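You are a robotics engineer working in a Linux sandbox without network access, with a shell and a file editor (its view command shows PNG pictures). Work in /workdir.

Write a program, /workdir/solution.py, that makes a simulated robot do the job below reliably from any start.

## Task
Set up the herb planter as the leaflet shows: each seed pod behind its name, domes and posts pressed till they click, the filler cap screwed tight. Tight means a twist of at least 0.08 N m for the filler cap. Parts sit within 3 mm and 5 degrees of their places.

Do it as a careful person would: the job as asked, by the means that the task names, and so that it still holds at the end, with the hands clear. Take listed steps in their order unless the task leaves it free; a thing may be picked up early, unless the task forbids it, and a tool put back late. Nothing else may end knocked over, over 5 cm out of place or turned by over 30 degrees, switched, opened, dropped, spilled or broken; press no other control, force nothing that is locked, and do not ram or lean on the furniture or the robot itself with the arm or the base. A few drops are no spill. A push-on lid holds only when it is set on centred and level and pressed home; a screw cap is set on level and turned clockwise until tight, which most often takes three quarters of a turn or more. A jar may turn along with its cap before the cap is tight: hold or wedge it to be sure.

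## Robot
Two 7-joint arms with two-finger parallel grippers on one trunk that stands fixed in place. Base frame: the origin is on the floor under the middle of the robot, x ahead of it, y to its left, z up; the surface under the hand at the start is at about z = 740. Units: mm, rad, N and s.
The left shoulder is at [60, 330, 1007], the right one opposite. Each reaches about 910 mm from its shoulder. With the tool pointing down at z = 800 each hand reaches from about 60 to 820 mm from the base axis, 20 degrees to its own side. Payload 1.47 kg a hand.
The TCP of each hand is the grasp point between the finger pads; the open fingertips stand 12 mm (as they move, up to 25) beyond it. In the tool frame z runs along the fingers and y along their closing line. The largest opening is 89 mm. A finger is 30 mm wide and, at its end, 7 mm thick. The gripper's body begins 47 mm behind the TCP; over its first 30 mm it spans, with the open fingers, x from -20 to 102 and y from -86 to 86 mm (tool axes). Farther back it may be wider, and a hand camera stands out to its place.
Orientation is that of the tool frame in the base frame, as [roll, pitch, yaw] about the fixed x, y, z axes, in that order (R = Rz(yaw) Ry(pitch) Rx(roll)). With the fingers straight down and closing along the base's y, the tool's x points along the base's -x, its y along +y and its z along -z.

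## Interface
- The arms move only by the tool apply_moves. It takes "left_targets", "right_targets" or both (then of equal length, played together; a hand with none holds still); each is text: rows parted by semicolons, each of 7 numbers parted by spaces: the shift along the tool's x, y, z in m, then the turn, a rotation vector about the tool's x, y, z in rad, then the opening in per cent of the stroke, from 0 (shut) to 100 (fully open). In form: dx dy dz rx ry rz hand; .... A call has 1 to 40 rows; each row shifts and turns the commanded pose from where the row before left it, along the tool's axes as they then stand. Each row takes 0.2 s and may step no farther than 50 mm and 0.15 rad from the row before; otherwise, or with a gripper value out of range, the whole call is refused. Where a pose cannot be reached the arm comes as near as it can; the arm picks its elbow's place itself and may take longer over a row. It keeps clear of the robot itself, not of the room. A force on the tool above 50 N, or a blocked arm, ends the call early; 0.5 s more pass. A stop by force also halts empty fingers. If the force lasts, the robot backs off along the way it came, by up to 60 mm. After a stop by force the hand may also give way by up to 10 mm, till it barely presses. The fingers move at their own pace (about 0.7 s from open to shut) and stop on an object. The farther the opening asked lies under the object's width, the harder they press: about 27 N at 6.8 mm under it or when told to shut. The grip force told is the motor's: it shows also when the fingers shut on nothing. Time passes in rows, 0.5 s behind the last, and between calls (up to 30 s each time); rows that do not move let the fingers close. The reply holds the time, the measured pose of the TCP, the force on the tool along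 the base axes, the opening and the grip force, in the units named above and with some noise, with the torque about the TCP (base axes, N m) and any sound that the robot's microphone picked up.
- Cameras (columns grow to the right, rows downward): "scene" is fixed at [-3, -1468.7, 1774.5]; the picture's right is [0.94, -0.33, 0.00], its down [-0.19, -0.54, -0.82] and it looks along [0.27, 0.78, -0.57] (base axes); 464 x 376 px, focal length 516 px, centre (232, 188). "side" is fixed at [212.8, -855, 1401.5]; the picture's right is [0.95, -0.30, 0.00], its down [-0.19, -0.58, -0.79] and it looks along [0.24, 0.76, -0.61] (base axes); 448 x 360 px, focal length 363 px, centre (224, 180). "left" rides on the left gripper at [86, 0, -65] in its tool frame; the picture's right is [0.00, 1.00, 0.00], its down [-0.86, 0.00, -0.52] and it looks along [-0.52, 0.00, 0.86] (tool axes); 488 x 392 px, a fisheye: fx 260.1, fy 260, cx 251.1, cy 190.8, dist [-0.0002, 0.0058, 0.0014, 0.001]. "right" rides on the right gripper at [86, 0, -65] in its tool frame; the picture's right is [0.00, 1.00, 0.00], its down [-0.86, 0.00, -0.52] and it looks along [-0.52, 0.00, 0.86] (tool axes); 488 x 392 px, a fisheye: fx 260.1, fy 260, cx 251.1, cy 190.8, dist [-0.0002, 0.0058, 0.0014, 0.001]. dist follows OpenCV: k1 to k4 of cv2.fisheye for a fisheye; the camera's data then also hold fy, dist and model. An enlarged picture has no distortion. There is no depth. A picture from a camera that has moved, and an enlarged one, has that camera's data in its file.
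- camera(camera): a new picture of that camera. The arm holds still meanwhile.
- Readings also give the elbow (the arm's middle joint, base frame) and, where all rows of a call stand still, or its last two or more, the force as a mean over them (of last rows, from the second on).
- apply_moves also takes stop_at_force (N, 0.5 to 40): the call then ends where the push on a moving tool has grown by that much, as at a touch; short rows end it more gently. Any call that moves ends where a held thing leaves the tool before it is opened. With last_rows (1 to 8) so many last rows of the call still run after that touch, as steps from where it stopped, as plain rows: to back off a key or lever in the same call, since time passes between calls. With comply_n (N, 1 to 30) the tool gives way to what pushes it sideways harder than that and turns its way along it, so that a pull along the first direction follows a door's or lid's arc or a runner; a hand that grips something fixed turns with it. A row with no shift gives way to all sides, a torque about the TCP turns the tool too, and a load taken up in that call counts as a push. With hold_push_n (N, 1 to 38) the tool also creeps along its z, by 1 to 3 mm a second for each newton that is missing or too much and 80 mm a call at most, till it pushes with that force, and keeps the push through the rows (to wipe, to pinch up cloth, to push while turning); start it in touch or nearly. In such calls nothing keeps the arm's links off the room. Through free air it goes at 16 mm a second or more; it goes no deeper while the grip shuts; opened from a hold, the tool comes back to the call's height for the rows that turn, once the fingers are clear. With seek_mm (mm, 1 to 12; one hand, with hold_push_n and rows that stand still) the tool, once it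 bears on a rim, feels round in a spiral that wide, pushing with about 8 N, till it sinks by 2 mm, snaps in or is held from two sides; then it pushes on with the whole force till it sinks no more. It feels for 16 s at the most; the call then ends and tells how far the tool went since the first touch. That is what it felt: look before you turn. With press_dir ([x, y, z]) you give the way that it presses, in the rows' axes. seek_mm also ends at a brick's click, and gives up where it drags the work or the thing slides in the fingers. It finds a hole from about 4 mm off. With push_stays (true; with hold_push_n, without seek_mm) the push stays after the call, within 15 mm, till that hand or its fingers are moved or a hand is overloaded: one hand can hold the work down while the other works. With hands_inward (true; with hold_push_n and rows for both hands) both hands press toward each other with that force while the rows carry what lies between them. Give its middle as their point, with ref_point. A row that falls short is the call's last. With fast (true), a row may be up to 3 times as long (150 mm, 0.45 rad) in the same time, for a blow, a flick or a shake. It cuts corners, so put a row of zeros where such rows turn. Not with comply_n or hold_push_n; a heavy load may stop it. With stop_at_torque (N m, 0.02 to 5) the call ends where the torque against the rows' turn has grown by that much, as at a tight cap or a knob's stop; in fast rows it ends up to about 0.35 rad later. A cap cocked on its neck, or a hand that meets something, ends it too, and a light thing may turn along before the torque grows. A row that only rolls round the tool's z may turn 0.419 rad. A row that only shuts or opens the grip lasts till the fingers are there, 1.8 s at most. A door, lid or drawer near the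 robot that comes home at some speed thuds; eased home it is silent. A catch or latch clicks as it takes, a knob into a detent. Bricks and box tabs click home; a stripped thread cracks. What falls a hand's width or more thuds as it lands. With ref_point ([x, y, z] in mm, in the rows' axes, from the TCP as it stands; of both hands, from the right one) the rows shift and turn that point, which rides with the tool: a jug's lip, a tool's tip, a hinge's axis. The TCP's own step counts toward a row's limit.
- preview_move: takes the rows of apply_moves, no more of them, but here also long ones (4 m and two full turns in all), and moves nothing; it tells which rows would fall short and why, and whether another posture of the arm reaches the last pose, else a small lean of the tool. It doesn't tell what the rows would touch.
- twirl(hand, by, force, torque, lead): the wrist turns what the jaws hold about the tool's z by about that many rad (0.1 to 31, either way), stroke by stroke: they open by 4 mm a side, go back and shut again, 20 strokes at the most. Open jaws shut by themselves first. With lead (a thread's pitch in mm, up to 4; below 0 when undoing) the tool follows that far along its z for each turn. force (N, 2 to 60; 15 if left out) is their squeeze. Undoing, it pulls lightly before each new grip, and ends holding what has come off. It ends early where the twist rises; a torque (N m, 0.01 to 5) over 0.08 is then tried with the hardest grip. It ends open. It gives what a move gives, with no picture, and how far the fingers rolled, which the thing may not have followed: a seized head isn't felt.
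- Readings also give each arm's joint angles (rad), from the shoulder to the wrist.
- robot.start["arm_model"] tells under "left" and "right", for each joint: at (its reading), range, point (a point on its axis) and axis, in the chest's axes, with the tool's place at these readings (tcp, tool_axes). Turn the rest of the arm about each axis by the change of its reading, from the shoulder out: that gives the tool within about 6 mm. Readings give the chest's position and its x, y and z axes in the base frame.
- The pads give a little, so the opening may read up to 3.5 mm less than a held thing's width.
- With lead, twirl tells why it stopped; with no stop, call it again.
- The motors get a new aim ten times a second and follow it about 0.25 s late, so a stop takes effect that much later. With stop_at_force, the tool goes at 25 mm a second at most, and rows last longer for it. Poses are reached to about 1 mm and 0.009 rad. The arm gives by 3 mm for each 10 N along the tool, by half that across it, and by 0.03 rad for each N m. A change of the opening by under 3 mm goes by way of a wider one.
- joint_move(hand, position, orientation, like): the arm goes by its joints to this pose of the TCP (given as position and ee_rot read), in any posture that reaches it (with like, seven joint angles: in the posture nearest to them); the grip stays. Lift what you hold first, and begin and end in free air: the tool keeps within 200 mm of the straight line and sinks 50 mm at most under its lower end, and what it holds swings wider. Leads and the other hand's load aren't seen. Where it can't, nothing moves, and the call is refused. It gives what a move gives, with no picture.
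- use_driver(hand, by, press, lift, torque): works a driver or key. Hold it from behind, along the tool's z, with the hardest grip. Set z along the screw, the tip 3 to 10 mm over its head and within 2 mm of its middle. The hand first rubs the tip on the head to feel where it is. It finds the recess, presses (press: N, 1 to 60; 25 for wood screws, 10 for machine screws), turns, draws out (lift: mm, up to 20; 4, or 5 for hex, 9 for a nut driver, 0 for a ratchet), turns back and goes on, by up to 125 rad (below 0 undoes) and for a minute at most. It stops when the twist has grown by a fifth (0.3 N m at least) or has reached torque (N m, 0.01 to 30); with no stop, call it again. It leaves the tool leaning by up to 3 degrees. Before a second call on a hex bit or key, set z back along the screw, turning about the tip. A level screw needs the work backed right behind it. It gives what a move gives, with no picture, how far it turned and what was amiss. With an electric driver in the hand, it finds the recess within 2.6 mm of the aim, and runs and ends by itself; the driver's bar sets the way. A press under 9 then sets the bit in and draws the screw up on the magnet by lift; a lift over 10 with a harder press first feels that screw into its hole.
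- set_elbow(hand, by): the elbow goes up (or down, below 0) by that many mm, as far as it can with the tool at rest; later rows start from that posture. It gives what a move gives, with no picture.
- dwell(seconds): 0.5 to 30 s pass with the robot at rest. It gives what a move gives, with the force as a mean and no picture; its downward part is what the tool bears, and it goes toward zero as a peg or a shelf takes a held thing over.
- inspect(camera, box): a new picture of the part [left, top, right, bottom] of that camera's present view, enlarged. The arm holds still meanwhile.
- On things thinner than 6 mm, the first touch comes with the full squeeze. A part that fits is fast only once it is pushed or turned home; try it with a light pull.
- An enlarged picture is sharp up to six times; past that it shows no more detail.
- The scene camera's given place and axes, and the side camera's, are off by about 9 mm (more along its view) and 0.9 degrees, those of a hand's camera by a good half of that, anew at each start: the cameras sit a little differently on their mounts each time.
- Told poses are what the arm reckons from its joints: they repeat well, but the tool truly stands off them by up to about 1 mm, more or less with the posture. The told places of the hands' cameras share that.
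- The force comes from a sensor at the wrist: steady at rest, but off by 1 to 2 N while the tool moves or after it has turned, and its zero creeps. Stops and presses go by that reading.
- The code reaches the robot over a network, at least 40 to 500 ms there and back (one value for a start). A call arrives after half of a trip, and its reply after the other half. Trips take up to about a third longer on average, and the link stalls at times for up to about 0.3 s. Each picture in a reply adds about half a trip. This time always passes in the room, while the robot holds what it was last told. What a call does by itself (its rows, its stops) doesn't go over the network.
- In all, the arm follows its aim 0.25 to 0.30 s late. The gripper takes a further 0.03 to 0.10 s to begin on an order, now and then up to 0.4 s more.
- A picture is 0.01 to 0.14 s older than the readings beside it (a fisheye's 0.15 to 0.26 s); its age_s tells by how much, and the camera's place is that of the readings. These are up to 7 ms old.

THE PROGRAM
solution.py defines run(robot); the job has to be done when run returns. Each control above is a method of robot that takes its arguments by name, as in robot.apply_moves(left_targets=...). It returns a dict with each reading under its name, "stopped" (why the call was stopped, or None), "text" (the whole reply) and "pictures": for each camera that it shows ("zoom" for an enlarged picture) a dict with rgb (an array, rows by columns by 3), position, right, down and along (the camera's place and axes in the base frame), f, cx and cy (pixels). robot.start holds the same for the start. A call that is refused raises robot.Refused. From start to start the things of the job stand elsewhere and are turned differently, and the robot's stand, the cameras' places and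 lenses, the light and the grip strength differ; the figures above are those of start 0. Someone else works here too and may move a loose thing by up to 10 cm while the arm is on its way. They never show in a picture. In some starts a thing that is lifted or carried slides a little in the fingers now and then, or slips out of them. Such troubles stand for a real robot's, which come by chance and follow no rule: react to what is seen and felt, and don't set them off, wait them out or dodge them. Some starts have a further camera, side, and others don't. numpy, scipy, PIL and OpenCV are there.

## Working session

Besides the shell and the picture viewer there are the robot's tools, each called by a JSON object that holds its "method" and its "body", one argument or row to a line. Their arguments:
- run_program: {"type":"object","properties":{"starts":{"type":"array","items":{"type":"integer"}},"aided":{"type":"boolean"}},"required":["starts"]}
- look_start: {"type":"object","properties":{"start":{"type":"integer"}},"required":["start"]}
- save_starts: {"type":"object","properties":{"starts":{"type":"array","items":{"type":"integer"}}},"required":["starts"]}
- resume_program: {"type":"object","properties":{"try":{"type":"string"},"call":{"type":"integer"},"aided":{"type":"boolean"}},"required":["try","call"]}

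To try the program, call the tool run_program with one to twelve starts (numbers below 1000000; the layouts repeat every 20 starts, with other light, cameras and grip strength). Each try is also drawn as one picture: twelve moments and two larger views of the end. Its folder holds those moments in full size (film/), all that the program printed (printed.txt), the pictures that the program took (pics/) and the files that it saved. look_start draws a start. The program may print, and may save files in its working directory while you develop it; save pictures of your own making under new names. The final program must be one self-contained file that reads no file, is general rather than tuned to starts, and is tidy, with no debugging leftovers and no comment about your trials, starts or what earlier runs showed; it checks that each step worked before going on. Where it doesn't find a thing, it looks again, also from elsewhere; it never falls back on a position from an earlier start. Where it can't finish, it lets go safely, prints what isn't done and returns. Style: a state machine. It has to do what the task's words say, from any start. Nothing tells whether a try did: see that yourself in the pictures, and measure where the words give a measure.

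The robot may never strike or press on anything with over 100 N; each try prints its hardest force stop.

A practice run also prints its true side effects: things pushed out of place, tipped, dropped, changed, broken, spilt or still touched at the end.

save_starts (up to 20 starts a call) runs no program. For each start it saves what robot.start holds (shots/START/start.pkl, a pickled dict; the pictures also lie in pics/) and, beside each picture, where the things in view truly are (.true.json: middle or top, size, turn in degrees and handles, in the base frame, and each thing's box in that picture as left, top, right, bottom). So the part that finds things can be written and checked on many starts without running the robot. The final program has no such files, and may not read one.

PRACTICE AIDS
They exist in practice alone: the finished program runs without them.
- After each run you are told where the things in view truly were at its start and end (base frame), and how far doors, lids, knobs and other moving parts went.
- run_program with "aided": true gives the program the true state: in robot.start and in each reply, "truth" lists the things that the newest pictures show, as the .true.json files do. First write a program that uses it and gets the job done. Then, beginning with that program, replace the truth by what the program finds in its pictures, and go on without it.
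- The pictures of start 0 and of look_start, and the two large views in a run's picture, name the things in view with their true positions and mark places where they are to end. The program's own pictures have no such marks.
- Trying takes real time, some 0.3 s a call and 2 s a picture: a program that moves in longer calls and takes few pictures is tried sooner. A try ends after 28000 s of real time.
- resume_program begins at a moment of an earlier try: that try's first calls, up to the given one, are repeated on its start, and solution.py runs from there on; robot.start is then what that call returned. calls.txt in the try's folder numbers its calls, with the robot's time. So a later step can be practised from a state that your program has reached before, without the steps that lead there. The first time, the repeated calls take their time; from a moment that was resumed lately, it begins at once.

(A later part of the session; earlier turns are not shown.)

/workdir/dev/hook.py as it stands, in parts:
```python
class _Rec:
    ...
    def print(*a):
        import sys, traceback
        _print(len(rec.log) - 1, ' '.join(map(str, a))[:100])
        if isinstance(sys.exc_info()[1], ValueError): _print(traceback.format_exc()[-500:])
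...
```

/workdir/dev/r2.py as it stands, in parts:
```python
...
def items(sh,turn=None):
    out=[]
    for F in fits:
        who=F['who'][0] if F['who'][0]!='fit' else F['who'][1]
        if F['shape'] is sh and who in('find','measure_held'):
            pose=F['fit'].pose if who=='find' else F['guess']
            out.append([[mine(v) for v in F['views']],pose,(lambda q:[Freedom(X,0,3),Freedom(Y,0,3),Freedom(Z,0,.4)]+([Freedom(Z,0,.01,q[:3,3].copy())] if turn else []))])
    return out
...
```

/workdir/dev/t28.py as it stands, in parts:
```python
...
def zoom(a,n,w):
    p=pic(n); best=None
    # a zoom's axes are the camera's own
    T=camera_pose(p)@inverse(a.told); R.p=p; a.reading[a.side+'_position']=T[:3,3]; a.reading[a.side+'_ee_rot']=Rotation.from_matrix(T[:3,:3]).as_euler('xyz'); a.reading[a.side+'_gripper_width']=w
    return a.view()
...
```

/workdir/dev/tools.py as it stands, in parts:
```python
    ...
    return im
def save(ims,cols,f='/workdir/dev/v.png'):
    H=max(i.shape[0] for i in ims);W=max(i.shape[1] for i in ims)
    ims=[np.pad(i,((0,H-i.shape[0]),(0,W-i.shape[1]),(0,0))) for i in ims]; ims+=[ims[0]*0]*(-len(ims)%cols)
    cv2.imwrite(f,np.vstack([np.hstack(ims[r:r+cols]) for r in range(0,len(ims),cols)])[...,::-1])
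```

{"method": "run_program", "body": {
  "starts": [104,105,106,107,108,109,110,111,112,113]
}}

```text
start 104: the program ran to its end; ended at 3018 s after 889 calls; force stops 0; side effects: none; picture: runs/034_start104/film.png
truly, at the start (base frame, mm): planter tank middle [519.0, -118.0, 775.0], turned -95.0 degrees; planting deck middle [391.0, -77.0, 748.0], turned -86.0 degrees; net pot middle [322.0, 257.0, 767.0], turned 101.0 degrees; basil seed pod middle [715.0, -368.0, 772.0], turned 81.0 degrees; net pot middle [421.0, 237.0, 767.0], turned -50.0 degrees; sage seed pod middle [598.0, -350.0, 772.0], turned -86.0 degrees; net pot middle [445.0, 126.0, 767.0], turned 0.0 degrees; thyme seed pod middle [661.0, -438.0, 772.0], turned 40.0 degrees; net pot middle [538.0, 157.0, 767.0], turned -167.0 degrees; mint seed pod middle [584.0, -421.0, 772.0], turned -91.0 degrees; net pot middle [782.0, 257.0, 767.0], turned 154.0 degrees; chives seed pod middle [664.0, -493.0, 772.0], turned -54.0 degrees; lamp bar middle [641.0, -105.0, 750.0], turned -89.0 degrees; grow dome middle [388.0, -369.0, 755.0], turned -96.0 degrees; grow dome middle [447.0, -436.0, 755.0], turned -93.0 degrees; grow dome middle [380.0, -531.0, 755.0], turned -62.0 degrees
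truly, at the end (base frame, mm): planter tank middle [519.0, -119.0, 775.0], turned -95.0 degrees; planting deck middle [498.0, -117.0, 802.0], turned -94.0 degrees; net pot middle [503.0, -58.0, 795.0], turned 49.0 degrees; basil seed pod middle [715.0, -368.0, 772.0], turned 81.0 degrees; net pot middle [107.0, 180.0, 64.0], turned 157.0 degrees; sage seed pod middle [598.0, -350.0, 772.0], turned -86.0 degrees; net pot middle [507.0, 2.0, 795.0], turned 13.0 degrees; thyme seed pod middle [661.0, -438.0, 772.0], turned 40.0 degrees; net pot middle [498.0, -118.0, 795.0], turned 118.0 degrees; mint seed pod middle [584.0, -421.0, 772.0], turned -91.0 degrees; net pot middle [494.0, -177.0, 795.0], turned 86.0 degrees; chives seed pod middle [664.0, -493.0, 772.0], turned -54.0 degrees; lamp bar middle [641.0, -105.0, 750.0], turned -89.0 degrees; grow dome middle [388.0, -369.0, 755.0], turned -96.0 degrees; grow dome middle [447.0, -436.0, 755.0], turned -93.0 degrees; grow dome middle [380.0, -531.0, 755.0], turned -62.0 degrees
carry (net pot): stopped in row 10 (left hand): the held thing left the tool; the commanded pose is now the measured one
choose: not found: net pot
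choose: not found: net pot
choose: not found: net pot
choose: not found: net pot
choose: not found: net pot
choose: not found: net pot
choose: not found: net pot
choose: not found: net pot
choose: not found: net pot
choose: not found: net pot
choose: not found: net pot
choose: not found: net pot
choose: not found: net pot
Not done: net pot, basil pod, sage pod, thyme pod, mint pod, chives pod, dome, dome, dome, dome, dome, post, post, lamp bar

start 105: the program ran to its end; ended at 758 s after 362 calls; force stops 0; side effects: none; picture: runs/034_start105/film.png
truly, at the start (base frame, mm): planter tank middle [559.0, -65.0, 775.0], turned -89.0 degrees; planting deck middle [434.0, -91.0, 748.0], turned -89.0 degrees; net pot middle [444.0, 187.0, 767.0], turned 139.0 degrees; basil seed pod middle [771.0, -319.0, 772.0], turned -72.0 degrees; net pot middle [471.0, 265.0, 767.0], turned -85.0 degrees; sage seed pod middle [683.0, -305.0, 772.0], turned -100.0 degrees; net pot middle [803.0, 299.0, 767.0], turned -39.0 degrees; thyme seed pod middle [800.0, -370.0, 772.0], turned -152.0 degrees; net pot middle [552.0, 264.0, 767.0], turned -179.0 degrees; mint seed pod middle [730.0, -367.0, 772.0], turned 2.0 degrees; net pot middle [561.0, 189.0, 767.0], turned -104.0 degrees; chives seed pod middle [656.0, -355.0, 772.0], turned -71.0 degrees; lamp bar middle [714.0, -79.0, 750.0], turned -95.0 degrees; grow dome middle [451.0, -316.0, 755.0], turned -92.0 degrees; grow dome middle [460.0, -383.0, 755.0], turned -90.0 degrees; grow dome middle [440.0, -464.0, 755.0], turned 42.0 degrees
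truly, at the end (base frame, mm): planter tank middle [560.0, -65.0, 775.0], turned -89.0 degrees; planting deck middle [540.0, -65.0, 802.0], turned -89.0 degrees; net pot middle [538.0, 56.0, 795.0], turned 137.0 degrees; basil seed pod middle [538.0, 56.0, 802.0], turned -14.0 degrees; net pot middle [539.0, -5.0, 795.0], turned -134.0 degrees; sage seed pod middle [539.0, -5.0, 802.0], turned -55.0 degrees; net pot middle [543.0, -184.0, 795.0], turned -41.0 degrees; thyme seed pod middle [540.0, -65.0, 802.0], turned -85.0 degrees; net pot middle [541.0, -65.0, 795.0], turned 120.0 degrees; mint seed pod middle [543.0, -125.0, 802.0], turned 65.0 degrees; net pot middle [542.0, -125.0, 795.0], turned -161.0 degrees; chives seed pod middle [543.0, -183.0, 802.0], turned -26.0 degrees; lamp bar middle [539.0, -65.0, 947.0], turned -89.0 degrees; grow dome middle [542.0, -125.0, 828.0], turned -31.0 degrees; grow dome middle [541.0, -65.0, 828.0], turned -104.0 degrees; grow dome middle [538.0, 56.0, 828.0], turned 118.0 degrees
The planter is set up.

start 106: the program ran to its end; ended at 912 s after 394 calls; force stops 0; side effects: none; picture: runs/034_start106/film.png
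truly, at the start (base frame, mm): planter tank middle [431.0, -18.0, 775.0], turned -84.0 degrees; planting deck middle [309.0, -46.0, 748.0], turned -92.0 degrees; net pot middle [373.0, 245.0, 767.0], turned -69.0 degrees; basil seed pod middle [645.0, -275.0, 772.0], turned -119.0 degrees; net pot middle [469.0, 296.0, 767.0], turned -91.0 degrees; sage seed pod middle [527.0, -249.0, 772.0], turned -70.0 degrees; net pot middle [479.0, 459.0, 767.0], turned -9.0 degrees; thyme seed pod middle [617.0, -344.0, 772.0], turned -107.0 degrees; net pot middle [555.0, 370.0, 767.0], turned 91.0 degrees; mint seed pod middle [564.0, -304.0, 772.0], turned -105.0 degrees; net pot middle [732.0, 257.0, 767.0], turned 79.0 degrees; chives seed pod middle [504.0, -412.0, 772.0], turned -17.0 degrees; lamp bar middle [587.0, -13.0, 750.0], turned -89.0 degrees; grow dome middle [314.0, -265.0, 755.0], turned -87.0 degrees; grow dome middle [363.0, -343.0, 755.0], turned -110.0 degrees; grow dome middle [372.0, -433.0, 755.0], turned -23.0 degrees
truly, at the end (base frame, mm): planter tank middle [431.0, -18.0, 775.0], turned -84.0 degrees; planting deck middle [411.0, -19.0, 802.0], turned -84.0 degrees; net pot middle [400.0, 100.0, 795.0], turned -49.0 degrees; basil seed pod middle [400.0, 100.0, 802.0], turned -42.0 degrees; net pot middle [412.0, -19.0, 795.0], turned 171.0 degrees; sage seed pod middle [406.0, 40.0, 802.0], turned -18.0 degrees; net pot middle [406.0, 41.0, 795.0], turned -94.0 degrees; thyme seed pod middle [412.0, -19.0, 802.0], turned -36.0 degrees; net pot middle [418.0, -79.0, 795.0], turned 78.0 degrees; mint seed pod middle [418.0, -79.0, 802.0], turned -36.0 degrees; net pot middle [423.0, -139.0, 795.0], turned 35.0 degrees; chives seed pod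 middle [423.0, -139.0, 802.0], turned 39.0 degrees; lamp bar middle [410.0, -20.0, 947.0], turned -84.0 degrees; grow dome middle [400.0, 100.0, 828.0], turned -22.0 degrees; grow dome middle [412.0, -19.0, 828.0], turned -45.0 degrees; grow dome middle [418.0, -79.0, 828.0], turned 54.0 degrees
pick (net pot): the hand met something
The planter is set up.

start 107: the program ran to its end; ended at 796 s after 389 calls; force stops 0; side effects: none; picture: runs/034_start107/film.png
truly, at the start (base frame, mm): planter tank middle [521.0, -5.0, 775.0], turned -93.0 degrees; planting deck middle [395.0, -30.0, 748.0], turned -96.0 degrees; net pot middle [399.0, 270.0, 767.0], turned -63.0 degrees; basil seed pod middle [666.0, -230.0, 772.0], turned -98.0 degrees; net pot middle [597.0, 380.0, 767.0], turned 58.0 degrees; sage seed pod middle [582.0, -232.0, 772.0], turned -72.0 degrees; net pot middle [776.0, 235.0, 767.0], turned 169.0 degrees; thyme seed pod middle [716.0, -287.0, 772.0], turned -114.0 degrees; net pot middle [485.0, 451.0, 767.0], turned -19.0 degrees; mint seed pod middle [583.0, -284.0, 772.0], turned -100.0 degrees; net pot middle [558.0, 248.0, 767.0], turned 82.0 degrees; chives seed pod middle [609.0, -353.0, 772.0], turned -107.0 degrees; lamp bar middle [641.0, -3.0, 750.0], turned -88.0 degrees; grow dome middle [381.0, -269.0, 755.0], turned -5.0 degrees; grow dome middle [413.0, -342.0, 755.0], turned -79.0 degrees; grow dome middle [426.0, -466.0, 755.0], turned -72.0 degrees
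truly, at the end (base frame, mm): planter tank middle [521.0, -5.0, 775.0], turned -93.0 degrees; planting deck middle [500.0, -3.0, 802.0], turned -93.0 degrees; net pot middle [504.0, 57.0, 795.0], turned -110.0 degrees; basil seed pod middle [507.0, 117.0, 802.0], turned -73.0 degrees; net pot middle [501.0, -3.0, 795.0], turned -4.0 degrees; sage seed pod middle [503.0, 58.0, 802.0], turned 30.0 degrees; net pot middle [495.0, -122.0, 795.0], turned 76.0 degrees; thyme seed pod middle [501.0, -2.0, 802.0], turned -65.0 degrees; net pot middle [507.0, 117.0, 795.0], turned -101.0 degrees; mint seed pod middle [498.0, -63.0, 802.0], turned -89.0 degrees; net pot middle [498.0, -63.0, 795.0], turned 65.0 degrees; chives seed pod middle [495.0, -122.0, 802.0], turned -65.0 degrees; lamp bar middle [500.0, -4.0, 947.0], turned -93.0 degrees; grow dome middle [507.0, 117.0, 828.0], turned 54.0 degrees; grow dome middle [504.0, 57.0, 828.0], turned -6.0 degrees; grow dome middle [501.0, -3.0, 828.0], turned 0.0 degrees
pick (deck): the hand met something
The planter is set up.

start 108: the program ran to its end; ended at 823 s after 371 calls; force stops 0; side effects: none; picture: runs/034_start108/film.png
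truly, at the start (base frame, mm): planter tank middle [435.0, -5.0, 775.0], turned -83.0 degrees; planting deck middle [280.0, 29.0, 748.0], turned -92.0 degrees; net pot middle [472.0, 401.0, 767.0], turned 32.0 degrees; basil seed pod middle [575.0, -274.0, 772.0], turned -94.0 degrees; net pot middle [521.0, 272.0, 767.0], turned 35.0 degrees; sage seed pod middle [472.0, -257.0, 772.0], turned -60.0 degrees; net pot middle [415.0, 300.0, 767.0], turned 149.0 degrees; thyme seed pod middle [562.0, -365.0, 772.0], turned 12.0 degrees; net pot middle [328.0, 300.0, 767.0], turned -88.0 degrees; mint seed pod middle [495.0, -324.0, 772.0], turned -101.0 degrees; net pot middle [337.0, 400.0, 767.0], turned 71.0 degrees; chives seed pod middle [507.0, -377.0, 772.0], turned -92.0 degrees; lamp bar middle [565.0, -51.0, 750.0], turned -94.0 degrees; grow dome middle [284.0, -179.0, 755.0], turned 68.0 degrees; grow dome middle [322.0, -306.0, 755.0], turned -69.0 degrees; grow dome middle [338.0, -435.0, 755.0], turned -84.0 degrees
truly, at the end (base frame, mm): planter tank middle [435.0, -5.0, 775.0], turned -83.0 degrees; planting deck middle [415.0, -8.0, 802.0], turned -83.0 degrees; net pot middle [416.0, -8.0, 795.0], turned -51.0 degrees; basil seed pod middle [401.0, 111.0, 802.0], turned -42.0 degrees; net pot middle [429.0, -126.0, 795.0], turned -62.0 degrees; sage seed pod middle [408.0, 52.0, 802.0], turned -10.0 degrees; net pot middle [408.0, 51.0, 795.0], turned 78.0 degrees; thyme seed pod middle [416.0, -9.0, 802.0], turned 78.0 degrees; net pot middle [423.0, -67.0, 795.0], turned -156.0 degrees; mint seed pod middle [422.0, -67.0, 802.0], turned -109.0 degrees; net pot middle [401.0, 112.0, 795.0], turned 5.0 degrees; chives seed pod middle [429.0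, -126.0, 802.0], turned -41.0 degrees; lamp bar middle [414.0, -9.0, 947.0], turned -83.0 degrees; grow dome middle [408.0, 51.0, 828.0], turned 60.0 degrees; grow dome middle [416.0, -8.0, 828.0], turned -3.0 degrees; grow dome middle [423.0, -67.0, 828.0], turned -2.0 degrees
The planter is set up.

start 109: the program ran to its end; ended at 865 s after 395 calls; force stops 0; side effects: none; picture: runs/034_start109/film.png
truly, at the start (base frame, mm): planter tank middle [432.0, -59.0, 775.0], turned -88.0 degrees; planting deck middle [281.0, -103.0, 748.0], turned -96.0 degrees; net pot middle [281.0, 224.0, 767.0], turned -63.0 degrees; basil seed pod middle [554.0, -303.0, 772.0], turned 173.0 degrees; net pot middle [299.0, 136.0, 767.0], turned -83.0 degrees; sage seed pod middle [509.0, -298.0, 772.0], turned -99.0 degrees; net pot middle [367.0, 218.0, 767.0], turned -104.0 degrees; thyme seed pod middle [570.0, -416.0, 772.0], turned -52.0 degrees; net pot middle [334.0, 378.0, 767.0], turned -52.0 degrees; mint seed pod middle [569.0, -361.0, 772.0], turned -30.0 degrees; net pot middle [614.0, 230.0, 767.0], turned 21.0 degrees; chives seed pod middle [513.0, -380.0, 772.0], turned -95.0 degrees; lamp bar middle [545.0, -79.0, 750.0], turned -92.0 degrees; grow dome middle [268.0, -306.0, 755.0], turned -81.0 degrees; grow dome middle [301.0, -382.0, 755.0], turned -84.0 degrees; grow dome middle [278.0, -468.0, 755.0], turned -69.0 degrees
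truly, at the end (base frame, mm): planter tank middle [432.0, -59.0, 775.0], turned -88.0 degrees; planting deck middle [412.0, -59.0, 802.0], turned -88.0 degrees; net pot middle [411.0, 3.0, 795.0], turned -113.0 degrees; basil seed pod middle [411.0, 62.0, 802.0], turned -113.0 degrees; net pot middle [414.0, -118.0, 795.0], turned -109.0 degrees; sage seed pod middle [412.0, 3.0, 802.0], turned -39.0 degrees; net pot middle [416.0, -179.0, 795.0], turned -136.0 degrees; thyme seed pod middle [413.0, -58.0, 802.0], turned -48.0 degrees; net pot middle [410.0, 62.0, 795.0], turned -84.0 degrees; mint seed pod middle [415.0, -117.0, 802.0], turned 28.0 degrees; net pot middle [413.0, -58.0, 795.0], turned -37.0 degrees; chives seed pod middle [416.0, -179.0, 802.0], turned -49.0 degrees; lamp bar middle [412.0, -59.0, 947.0], turned -88.0 degrees; grow dome middle [416.0, -179.0, 828.0], turned -80.0 degrees; grow dome middle [411.0, 3.0, 828.0], turned -7.0 degrees; grow dome middle [410.0, 62.0, 828.0], turned 37.0 degrees
pick (net pot): the hand met something
The planter is set up.

start 110: the program ran to its end; ended at 1063 s after 498 calls; force stops 0; side effects: none; picture: runs/034_start110/film.png
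truly, at the start (base frame, mm): planter tank middle [420.0, -117.0, 775.0], turned -90.0 degrees; planting deck middle [301.0, -96.0, 748.0], turned 85.0 degrees; net pot middle [356.0, 250.0, 767.0], turned -179.0 degrees; basil seed pod middle [577.0, -348.0, 772.0], turned -118.0 degrees; net pot middle [616.0, 93.0, 767.0], turned -20.0 degrees; sage seed pod middle [427.0, -354.0, 772.0], turned -61.0 degrees; net pot middle [452.0, 312.0, 767.0], turned -101.0 degrees; thyme seed pod middle [491.0, -335.0, 772.0], turned -84.0 degrees; net pot middle [371.0, 156.0, 767.0], turned -113.0 degrees; mint seed pod middle [574.0, -417.0, 772.0], turned -58.0 degrees; net pot middle [472.0, 214.0, 767.0], turned 145.0 degrees; chives seed pod middle [475.0, -396.0, 772.0], turned -96.0 degrees; lamp bar middle [531.0, -79.0, 750.0], turned -92.0 degrees; grow dome middle [270.0, -359.0, 755.0], turned -89.0 degrees; grow dome middle [304.0, -436.0, 755.0], turned -93.0 degrees; grow dome middle [275.0, -501.0, 755.0], turned -90.0 degrees
truly, at the end (base frame, mm): planter tank middle [420.0, -118.0, 775.0], turned -90.0 degrees; planting deck middle [400.0, -118.0, 802.0], turned 90.0 degrees; net pot middle [401.0, 3.0, 795.0], turned 105.0 degrees; basil seed pod middle [401.0, 3.0, 802.0], turned -48.0 degrees; net pot middle [401.0, -118.0, 795.0], turned -67.0 degrees; sage seed pod middle [401.0, -58.0, 802.0], turned 3.0 degrees; net pot middle [400.0, -57.0, 795.0], turned 180.0 degrees; thyme seed pod middle [402.0, -118.0, 802.0], turned 5.0 degrees; net pot middle [401.0, -238.0, 795.0], turned -153.0 degrees; mint seed pod middle [401.0, -177.0, 802.0], turned 18.0 degrees; net pot middle [401.0, -178.0, 795.0], turned 37.0 degrees; chives seed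 pod middle [401.0, -239.0, 802.0], turned -34.0 degrees; lamp bar middle [399.0, -118.0, 947.0], turned -90.0 degrees; grow dome middle [401.0, -238.0, 828.0], turned -75.0 degrees; grow dome middle [401.0, -178.0, 828.0], turned -3.0 degrees; grow dome middle [401.0, -118.0, 828.0], turned -90.0 degrees
carry (net pot): stopped in row 7 (right hand): the held thing left the tool; the commanded pose is now the measured one
The planter is set up.

start 111: the program ran to its end; ended at 874 s after 397 calls; force stops 0; side effects: none; picture: runs/034_start111/film.png
truly, at the start (base frame, mm): planter tank middle [441.0, -97.0, 775.0], turned -92.0 degrees; planting deck middle [304.0, -136.0, 748.0], turned -101.0 degrees; net pot middle [291.0, 102.0, 767.0], turned 67.0 degrees; basil seed pod middle [569.0, -389.0, 772.0], turned 160.0 degrees; net pot middle [688.0, 247.0, 767.0], turned -144.0 degrees; sage seed pod middle [463.0, -339.0, 772.0], turned 116.0 degrees; net pot middle [443.0, 265.0, 767.0], turned -140.0 degrees; thyme seed pod middle [599.0, -449.0, 772.0], turned -99.0 degrees; net pot middle [451.0, 174.0, 767.0], turned 137.0 degrees; mint seed pod middle [486.0, -425.0, 772.0], turned -92.0 degrees; net pot middle [544.0, 329.0, 767.0], turned 95.0 degrees; chives seed pod middle [524.0, -472.0, 772.0], turned -106.0 degrees; lamp bar middle [577.0, -143.0, 750.0], turned 86.0 degrees; grow dome middle [302.0, -359.0, 755.0], turned 68.0 degrees; grow dome middle [308.0, -443.0, 755.0], turned -70.0 degrees; grow dome middle [333.0, -525.0, 755.0], turned -78.0 degrees
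truly, at the end (base frame, mm): planter tank middle [441.0, -97.0, 775.0], turned -92.0 degrees; planting deck middle [421.0, -96.0, 802.0], turned -92.0 degrees; net pot middle [426.0, 24.0, 795.0], turned 78.0 degrees; basil seed pod middle [426.0, 25.0, 802.0], turned -117.0 degrees; net pot middle [420.0, -155.0, 795.0], turned 137.0 degrees; sage seed pod middle [423.0, -35.0, 802.0], turned 176.0 degrees; net pot middle [422.0, -95.0, 795.0], turned 170.0 degrees; thyme seed pod middle [423.0, -95.0, 802.0], turned -23.0 degrees; net pot middle [418.0, -215.0, 795.0], turned 177.0 degrees; mint seed pod middle [421.0, -154.0, 802.0], turned -20.0 degrees; net pot middle [424.0, -35.0, 795.0], turned 19.0 degrees; chives seed pod middle [418.0, -215.0, 802.0], turned -49.0 degrees; lamp bar middle [420.0, -96.0, 947.0], turned 88.0 degrees; grow dome middle [422.0, -95.0, 828.0], turned 126.0 degrees; grow dome middle [424.0, -35.0, 828.0], turned 19.0 degrees; grow dome middle [426.0, 24.0, 828.0], turned 25.0 degrees
find (net pot): it is not where it was
The planter is set up.

start 112: the program ran to its end; ended at 876 s after 403 calls; force stops 0; side effects: none; picture: runs/034_start112/film.png
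truly, at the start (base frame, mm): planter tank middle [515.0, -33.0, 775.0], turned -92.0 degrees; planting deck middle [378.0, -45.0, 748.0], turned -87.0 degrees; net pot middle [645.0, 329.0, 767.0], turned -142.0 degrees; basil seed pod middle [699.0, -342.0, 772.0], turned -103.0 degrees; net pot middle [384.0, 365.0, 767.0], turned -81.0 degrees; sage seed pod middle [600.0, -259.0, 772.0], turned -126.0 degrees; net pot middle [375.0, 164.0, 767.0], turned -2.0 degrees; thyme seed pod middle [680.0, -413.0, 772.0], turned 157.0 degrees; net pot middle [540.0, 247.0, 767.0], turned -156.0 degrees; mint seed pod middle [515.0, -381.0, 772.0], turned -68.0 degrees; net pot middle [542.0, 353.0, 767.0], turned -112.0 degrees; chives seed pod middle [589.0, -390.0, 772.0], turned -98.0 degrees; lamp bar middle [671.0, -111.0, 750.0], turned -91.0 degrees; grow dome middle [414.0, -304.0, 755.0], turned 168.0 degrees; grow dome middle [376.0, -392.0, 755.0], turned -111.0 degrees; grow dome middle [368.0, -477.0, 755.0], turned -95.0 degrees
truly, at the end (base frame, mm): planter tank middle [515.0, -34.0, 775.0], turned -92.0 degrees; planting deck middle [495.0, -32.0, 802.0], turned -92.0 degrees; net pot middle [497.0, 29.0, 795.0], turned 152.0 degrees; basil seed pod middle [500.0, 88.0, 802.0], turned -29.0 degrees; net pot middle [492.0, -151.0, 795.0], turned -125.0 degrees; sage seed pod middle [496.0, 28.0, 802.0], turned -66.0 degrees; net pot middle [499.0, 88.0, 795.0], turned 9.0 degrees; thyme seed pod middle [495.0, -32.0, 802.0], turned -132.0 degrees; net pot middle [494.0, -92.0, 795.0], turned 136.0 degrees; mint seed pod middle [494.0, -93.0, 802.0], turned -10.0 degrees; net pot middle [496.0, -32.0, 795.0], turned -168.0 degrees; chives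 seed pod middle [492.0, -151.0, 802.0], turned -28.0 degrees; lamp bar middle [494.0, -33.0, 947.0], turned -92.0 degrees; grow dome middle [497.0, 29.0, 828.0], turned -133.0 degrees; grow dome middle [499.0, 88.0, 828.0], turned -24.0 degrees; grow dome middle [496.0, -32.0, 828.0], turned -7.0 degrees
pick (deck): the hand met something
The planter is set up.

start 113: the program ran to its end; ended at 723 s after 361 calls; force stops 0; side effects: none; picture: runs/034_start113/film.png
truly, at the start (base frame, mm): planter tank middle [402.0, -116.0, 775.0], turned -90.0 degrees; planting deck middle [277.0, -142.0, 748.0], turned -88.0 degrees; net pot middle [281.0, 91.0, 767.0], turned 105.0 degrees; basil seed pod middle [630.0, -370.0, 772.0], turned -76.0 degrees; net pot middle [303.0, 296.0, 767.0], turned -20.0 degrees; sage seed pod middle [549.0, -335.0, 772.0], turned -93.0 degrees; net pot middle [651.0, 209.0, 767.0], turned 159.0 degrees; thyme seed pod middle [560.0, -442.0, 772.0], turned -75.0 degrees; net pot middle [441.0, 273.0, 767.0], turned 165.0 degrees; mint seed pod middle [450.0, -372.0, 772.0], turned -89.0 degrees; net pot middle [385.0, 137.0, 767.0], turned 95.0 degrees; chives seed pod middle [449.0, -480.0, 772.0], turned -56.0 degrees; lamp bar middle [534.0, -106.0, 750.0], turned -86.0 degrees; grow dome middle [269.0, -337.0, 755.0], turned -93.0 degrees; grow dome middle [290.0, -440.0, 755.0], turned -111.0 degrees; grow dome middle [278.0, -554.0, 755.0], turned -85.0 degrees
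truly, at the end (base frame, mm): planter tank middle [401.0, -115.0, 775.0], turned -90.0 degrees; planting deck middle [381.0, -115.0, 802.0], turned -90.0 degrees; net pot middle [382.0, 6.0, 795.0], turned 116.0 degrees; basil seed pod middle [382.0, 7.0, 802.0], turned -3.0 degrees; net pot middle [382.0, -234.0, 795.0], turned -50.0 degrees; sage seed pod middle [381.0, -53.0, 802.0], turned -34.0 degrees; net pot middle [382.0, -114.0, 795.0], turned 102.0 degrees; thyme seed pod middle [381.0, -114.0, 802.0], turned 3.0 degrees; net pot middle [382.0, -175.0, 795.0], turned 104.0 degrees; mint seed pod middle [382.0, -174.0, 802.0], turned -28.0 degrees; net pot middle [381.0, -54.0, 795.0], turned 50.0 degrees; chives seed pod middle [383.0, -234.0, 802.0], turned 6.0 degrees; lamp bar middle [380.0, -115.0, 947.0], turned -90.0 degrees; grow dome middle [382.0, -234.0, 828.0], turned -138.0 degrees; grow dome middle [381.0, -54.0, 828.0], turned -21.0 degrees; grow dome middle [382.0, 6.0, 828.0], turned 35.0 degrees
The planter is set up.
```

```bash
cd /workdir/dev; cat ends.py; OMP_NUM_THREADS=1 python ends.py 034; ls /workdir/runs/034_start105/film
```

```text
# ends.py PREFIX : the program's last pictures in each try
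import sys,glob,cv2,numpy as np,re
from tools import save
ims=[]
for d in sorted(glob.glob('/workdir/runs/%s_start*'%sys.argv[1]),key=lambda d:int(d.split('start')[1])):
    fs=sorted(glob.glob(d+'/pics/*.png'),key=lambda f:int(re.findall(r'/(\d+)_',f)[-1]))
    whole=[f for f in fs if 'zoom' not in f]
    for f in (whole[-1],):
        im=cv2.imread(f)[...,::-1]; im=cv2.resize(im,(int(320*im.shape[1]/im.shape[0]),320),interpolation=cv2.INTER_AREA)[:,:400].copy()
        cv2.putText(im,d.split('_')[-1]+' '+f.split('/')[-1][:-4],(3,14),0,.5,(255,255,0),1,cv2.LINE_AA); ims.append(im)
save(ims,4,'/workdir/dev/v2.png')
00_0s.png
01_24s.png
02_56s.png
03_91s.png
04_178s.png
05_226s.png
06_283s.png
07_354s.png
08_440s.png
09_517s.png
10_642s.png
11_758s.png
```

View /workdir/dev/v2.png

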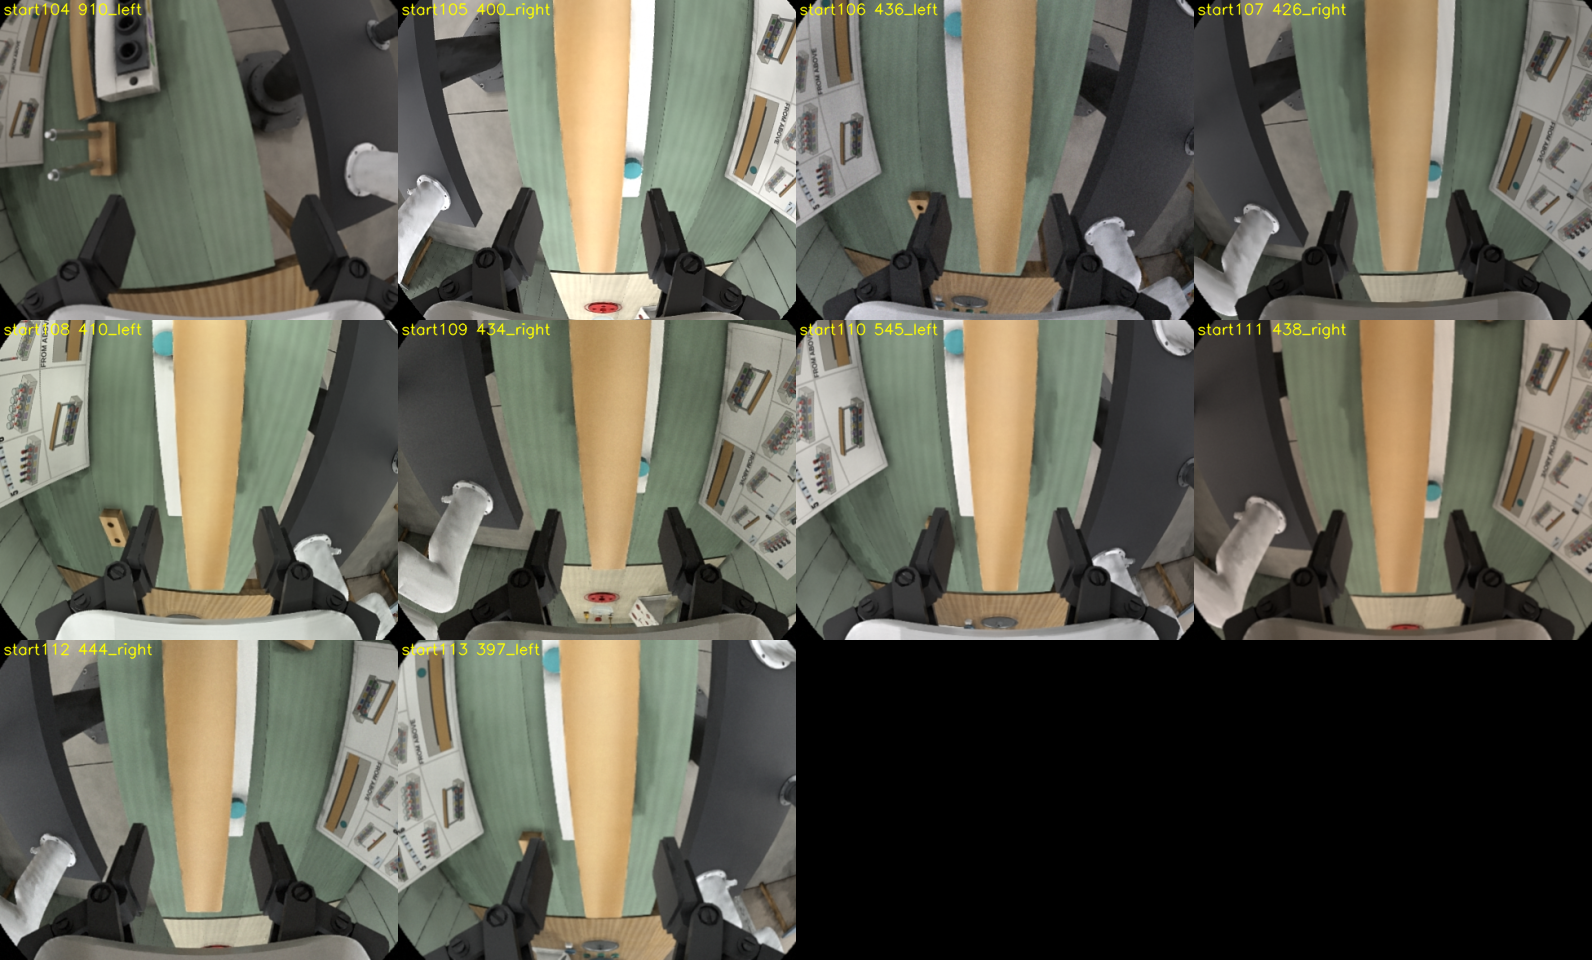

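View /workdir/runs/034_start104/film.png

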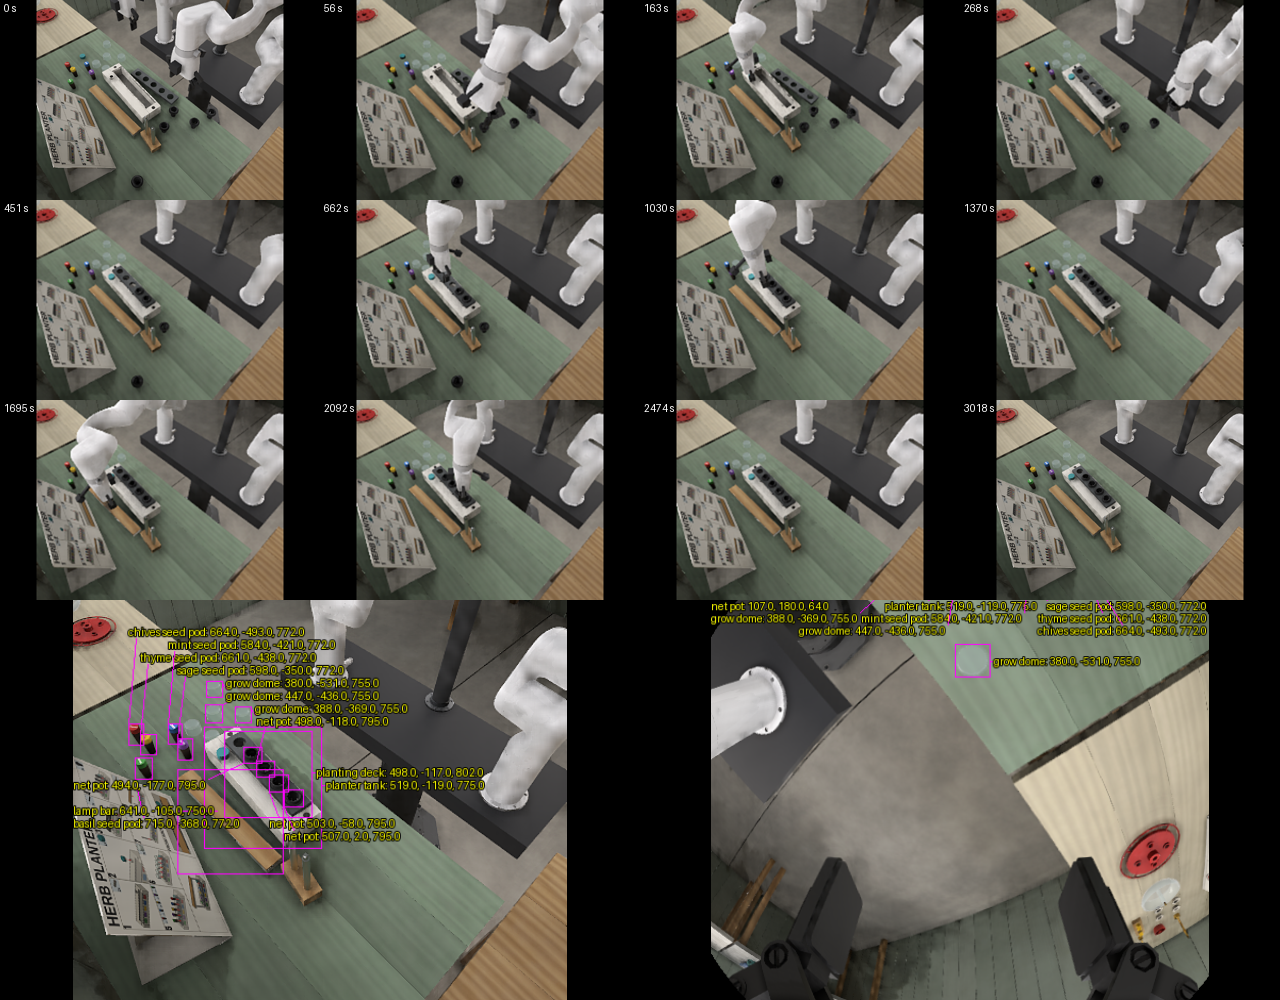

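```bash
cd /workdir/dev; cat > t31.py <<'E'
import glob,cv2,numpy as np,re
from tools import save
ims=[]
for s in range(105,114):
    im=cv2.imread(sorted(glob.glob(f'/workdir/runs/034_start{s}/film/*.png'))[-1])[...,::-1]
    print(im.shape)
    ims.append(im.copy()); cv2.putText(ims[-1],str(s),(3,18),0,.6,(255,255,0),1,cv2.LINE_AA)
save(ims,3,'/workdir/dev/v2.png')
ims=[]
for s in range(105,114):
    fs=sorted(glob.glob(f'/workdir/runs/034_start{s}/pics/*zoom.png'),key=lambda f:int(re.findall(r'/(\d+)_',f)[-1]))
    for f in fs[-2:]:
        im=cv2.resize(cv2.imread(f)[...,::-1],(300,300),interpolation=cv2.INTER_AREA).copy(); cv2.putText(im,str(s),(3,18),0,.6,(255,255,0),1,cv2.LINE_AA); ims.append(im)
save(ims,6,'/workdir/dev/v.png')
# tank x y turn; deck; pots; pods basil..chives; bar; domes
T={105:((560,-65,-89),(540,-65),[(538,56),(539,-5),(543,-184),(541,-65),(542,-125)],[(538,56),(539,-5),(540,-65),(543,-125),(543,-183)],(539,-65),[(542,-125),(541,-65),(538,56)]),
106:((431,-18,-84),(411,-19),[(400,100),(412,-19),(406,41),(418,-79),(423,-139)],[(400,100),(406,40),(412,-19),(418,-79),(423,-139)],(410,-20),[(400,100),(412,-19),(418,-79)]),
107:((521,-5,-93),(500,-3),[(504,57),(501,-3),(495,-122),(507,117),(498,-63)],[(507,117),(503,58),(501,-2),(498,-63),(495,-122)],(500,-4),[(507,117),(504,57),(501,-3)]),
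108:((435,-5,-83),(415,-8),[(416,-8),(429,-126),(408,51),(423,-67),(401,112)],[(401,111),(408,52),(416,-9),(422,-67),(429,-126)],(414,-9),[(408,51),(416,-8),(423,-67)]),
109:((432,-59,-88),(412,-59),[(411,3),(414,-118),(416,-179),(410,62),(413,-58)],[(411,62),(412,3),(413,-58),(415,-117),(416,-179)],(412,-59),[(416,-179),(411,3),(410,62)]),
110:((420,-118,-90),(400,-118),[(401,3),(401,-118),(400,-57),(401,-238),(401,-178)],[(401,3),(401,-58),(402,-118),(401,-177),(401,-239)],(399,-118),[(401,-238),(401,-178),(401,-118)]),
111:((441,-97,-92),(421,-96),[(426,24),(420,-155),(422,-95),(418,-215),(424,-35)],[(426,25),(423,-35),(423,-95),(421,-154),(418,-215)],(420,-96),[(422,-95),(424,-35),(426,24)]),
112:((515,-34,-92),(495,-32),[(497,29),(492,-151),(499,88),(494,-92),(496,-32)],[(500,88),(496,28),(495,-32),(494,-93),(492,-151)],(494,-33),[(497,29),(499,88),(496,-32)]),
113:((401,-115,-90),(381,-115),[(382,6),(382,-234),(382,-114),(382,-175),(381,-54)],[(382,7),(381,-53),(381,-114),(382,-174),(383,-234)],(380,-115),[(382,-234),(381,-54),(382,6)])}
for s,(t,deck,pots,pods,bar,domes) in T.items():
    a=np.radians(t[2]+90); R=np.array([[np.cos(a),-np.sin(a)],[np.sin(a),np.cos(a)]])
    slots=np.array([(0,y) for y in (120,60,0,-60,-120)])@R.T+deck
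    mid=np.array(t[:2])+R@(-20.66,0)
    near=lambda P,Q:max(np.linalg.norm(np.array(Q)-p,axis=1).min() for p in P)
    print(s,'deck %.1f bar %.1f | pots to deck %.1f | pods to own slot %.1f, to pot %.1f | domes to pot %.1f'%(np.linalg.norm(mid-deck),np.linalg.norm(mid-bar),near(pots,slots),np.linalg.norm(slots-pods,axis=1).max(),near(pods,pots),near(domes,pots)))
E
OMP_NUM_THREADS=1 python t31.py; cmp /workdir/solution.py final_034.py && echo same
```

```text
(400, 640, 3)
(400, 640, 3)
(400, 640, 3)
(400, 640, 3)
(400, 640, 3)
(400, 640, 3)
(400, 640, 3)
(400, 640, 3)
(400, 640, 3)
105 deck 0.7 bar 0.5 | pots to deck 1.3 | pods to own slot 2.2, to pot 1.0 | domes to pot 0.0
106 deck 1.3 bar 0.5 | pots to deck 1.6 | pods to own slot 1.6, to pot 1.0 | domes to pot 0.0
107 deck 1.0 bar 0.4 | pots to deck 1.5 | pods to own slot 1.5, to pot 1.4 | domes to pot 0.0
108 deck 0.7 bar 1.6 | pots to deck 1.3 | pods to own slot 1.4, to pot 1.0 | domes to pot 0.0
109 deck 1.0 bar 1.0 | pots to deck 2.4 | pods to own slot 3.4, to pot 1.4 | domes to pot 0.0
110 deck 0.7 bar 0.3 | pots to deck 1.4 | pods to own slot 2.0, to pot 1.4 | domes to pot 0.0
111 deck 0.7 bar 0.4 | pots to deck 1.5 | pods to own slot 2.9, to pot 1.4 | domes to pot 0.0
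112 deck 1.4 bar 0.4 | pots to deck 1.5 | pods to own slot 1.5, to pot 1.4 | domes to pot 0.0
113 deck 0.7 bar 0.3 | pots to deck 1.4 | pods to own slot 2.2, to pot 1.0 | domes to pot 0.0
same
```

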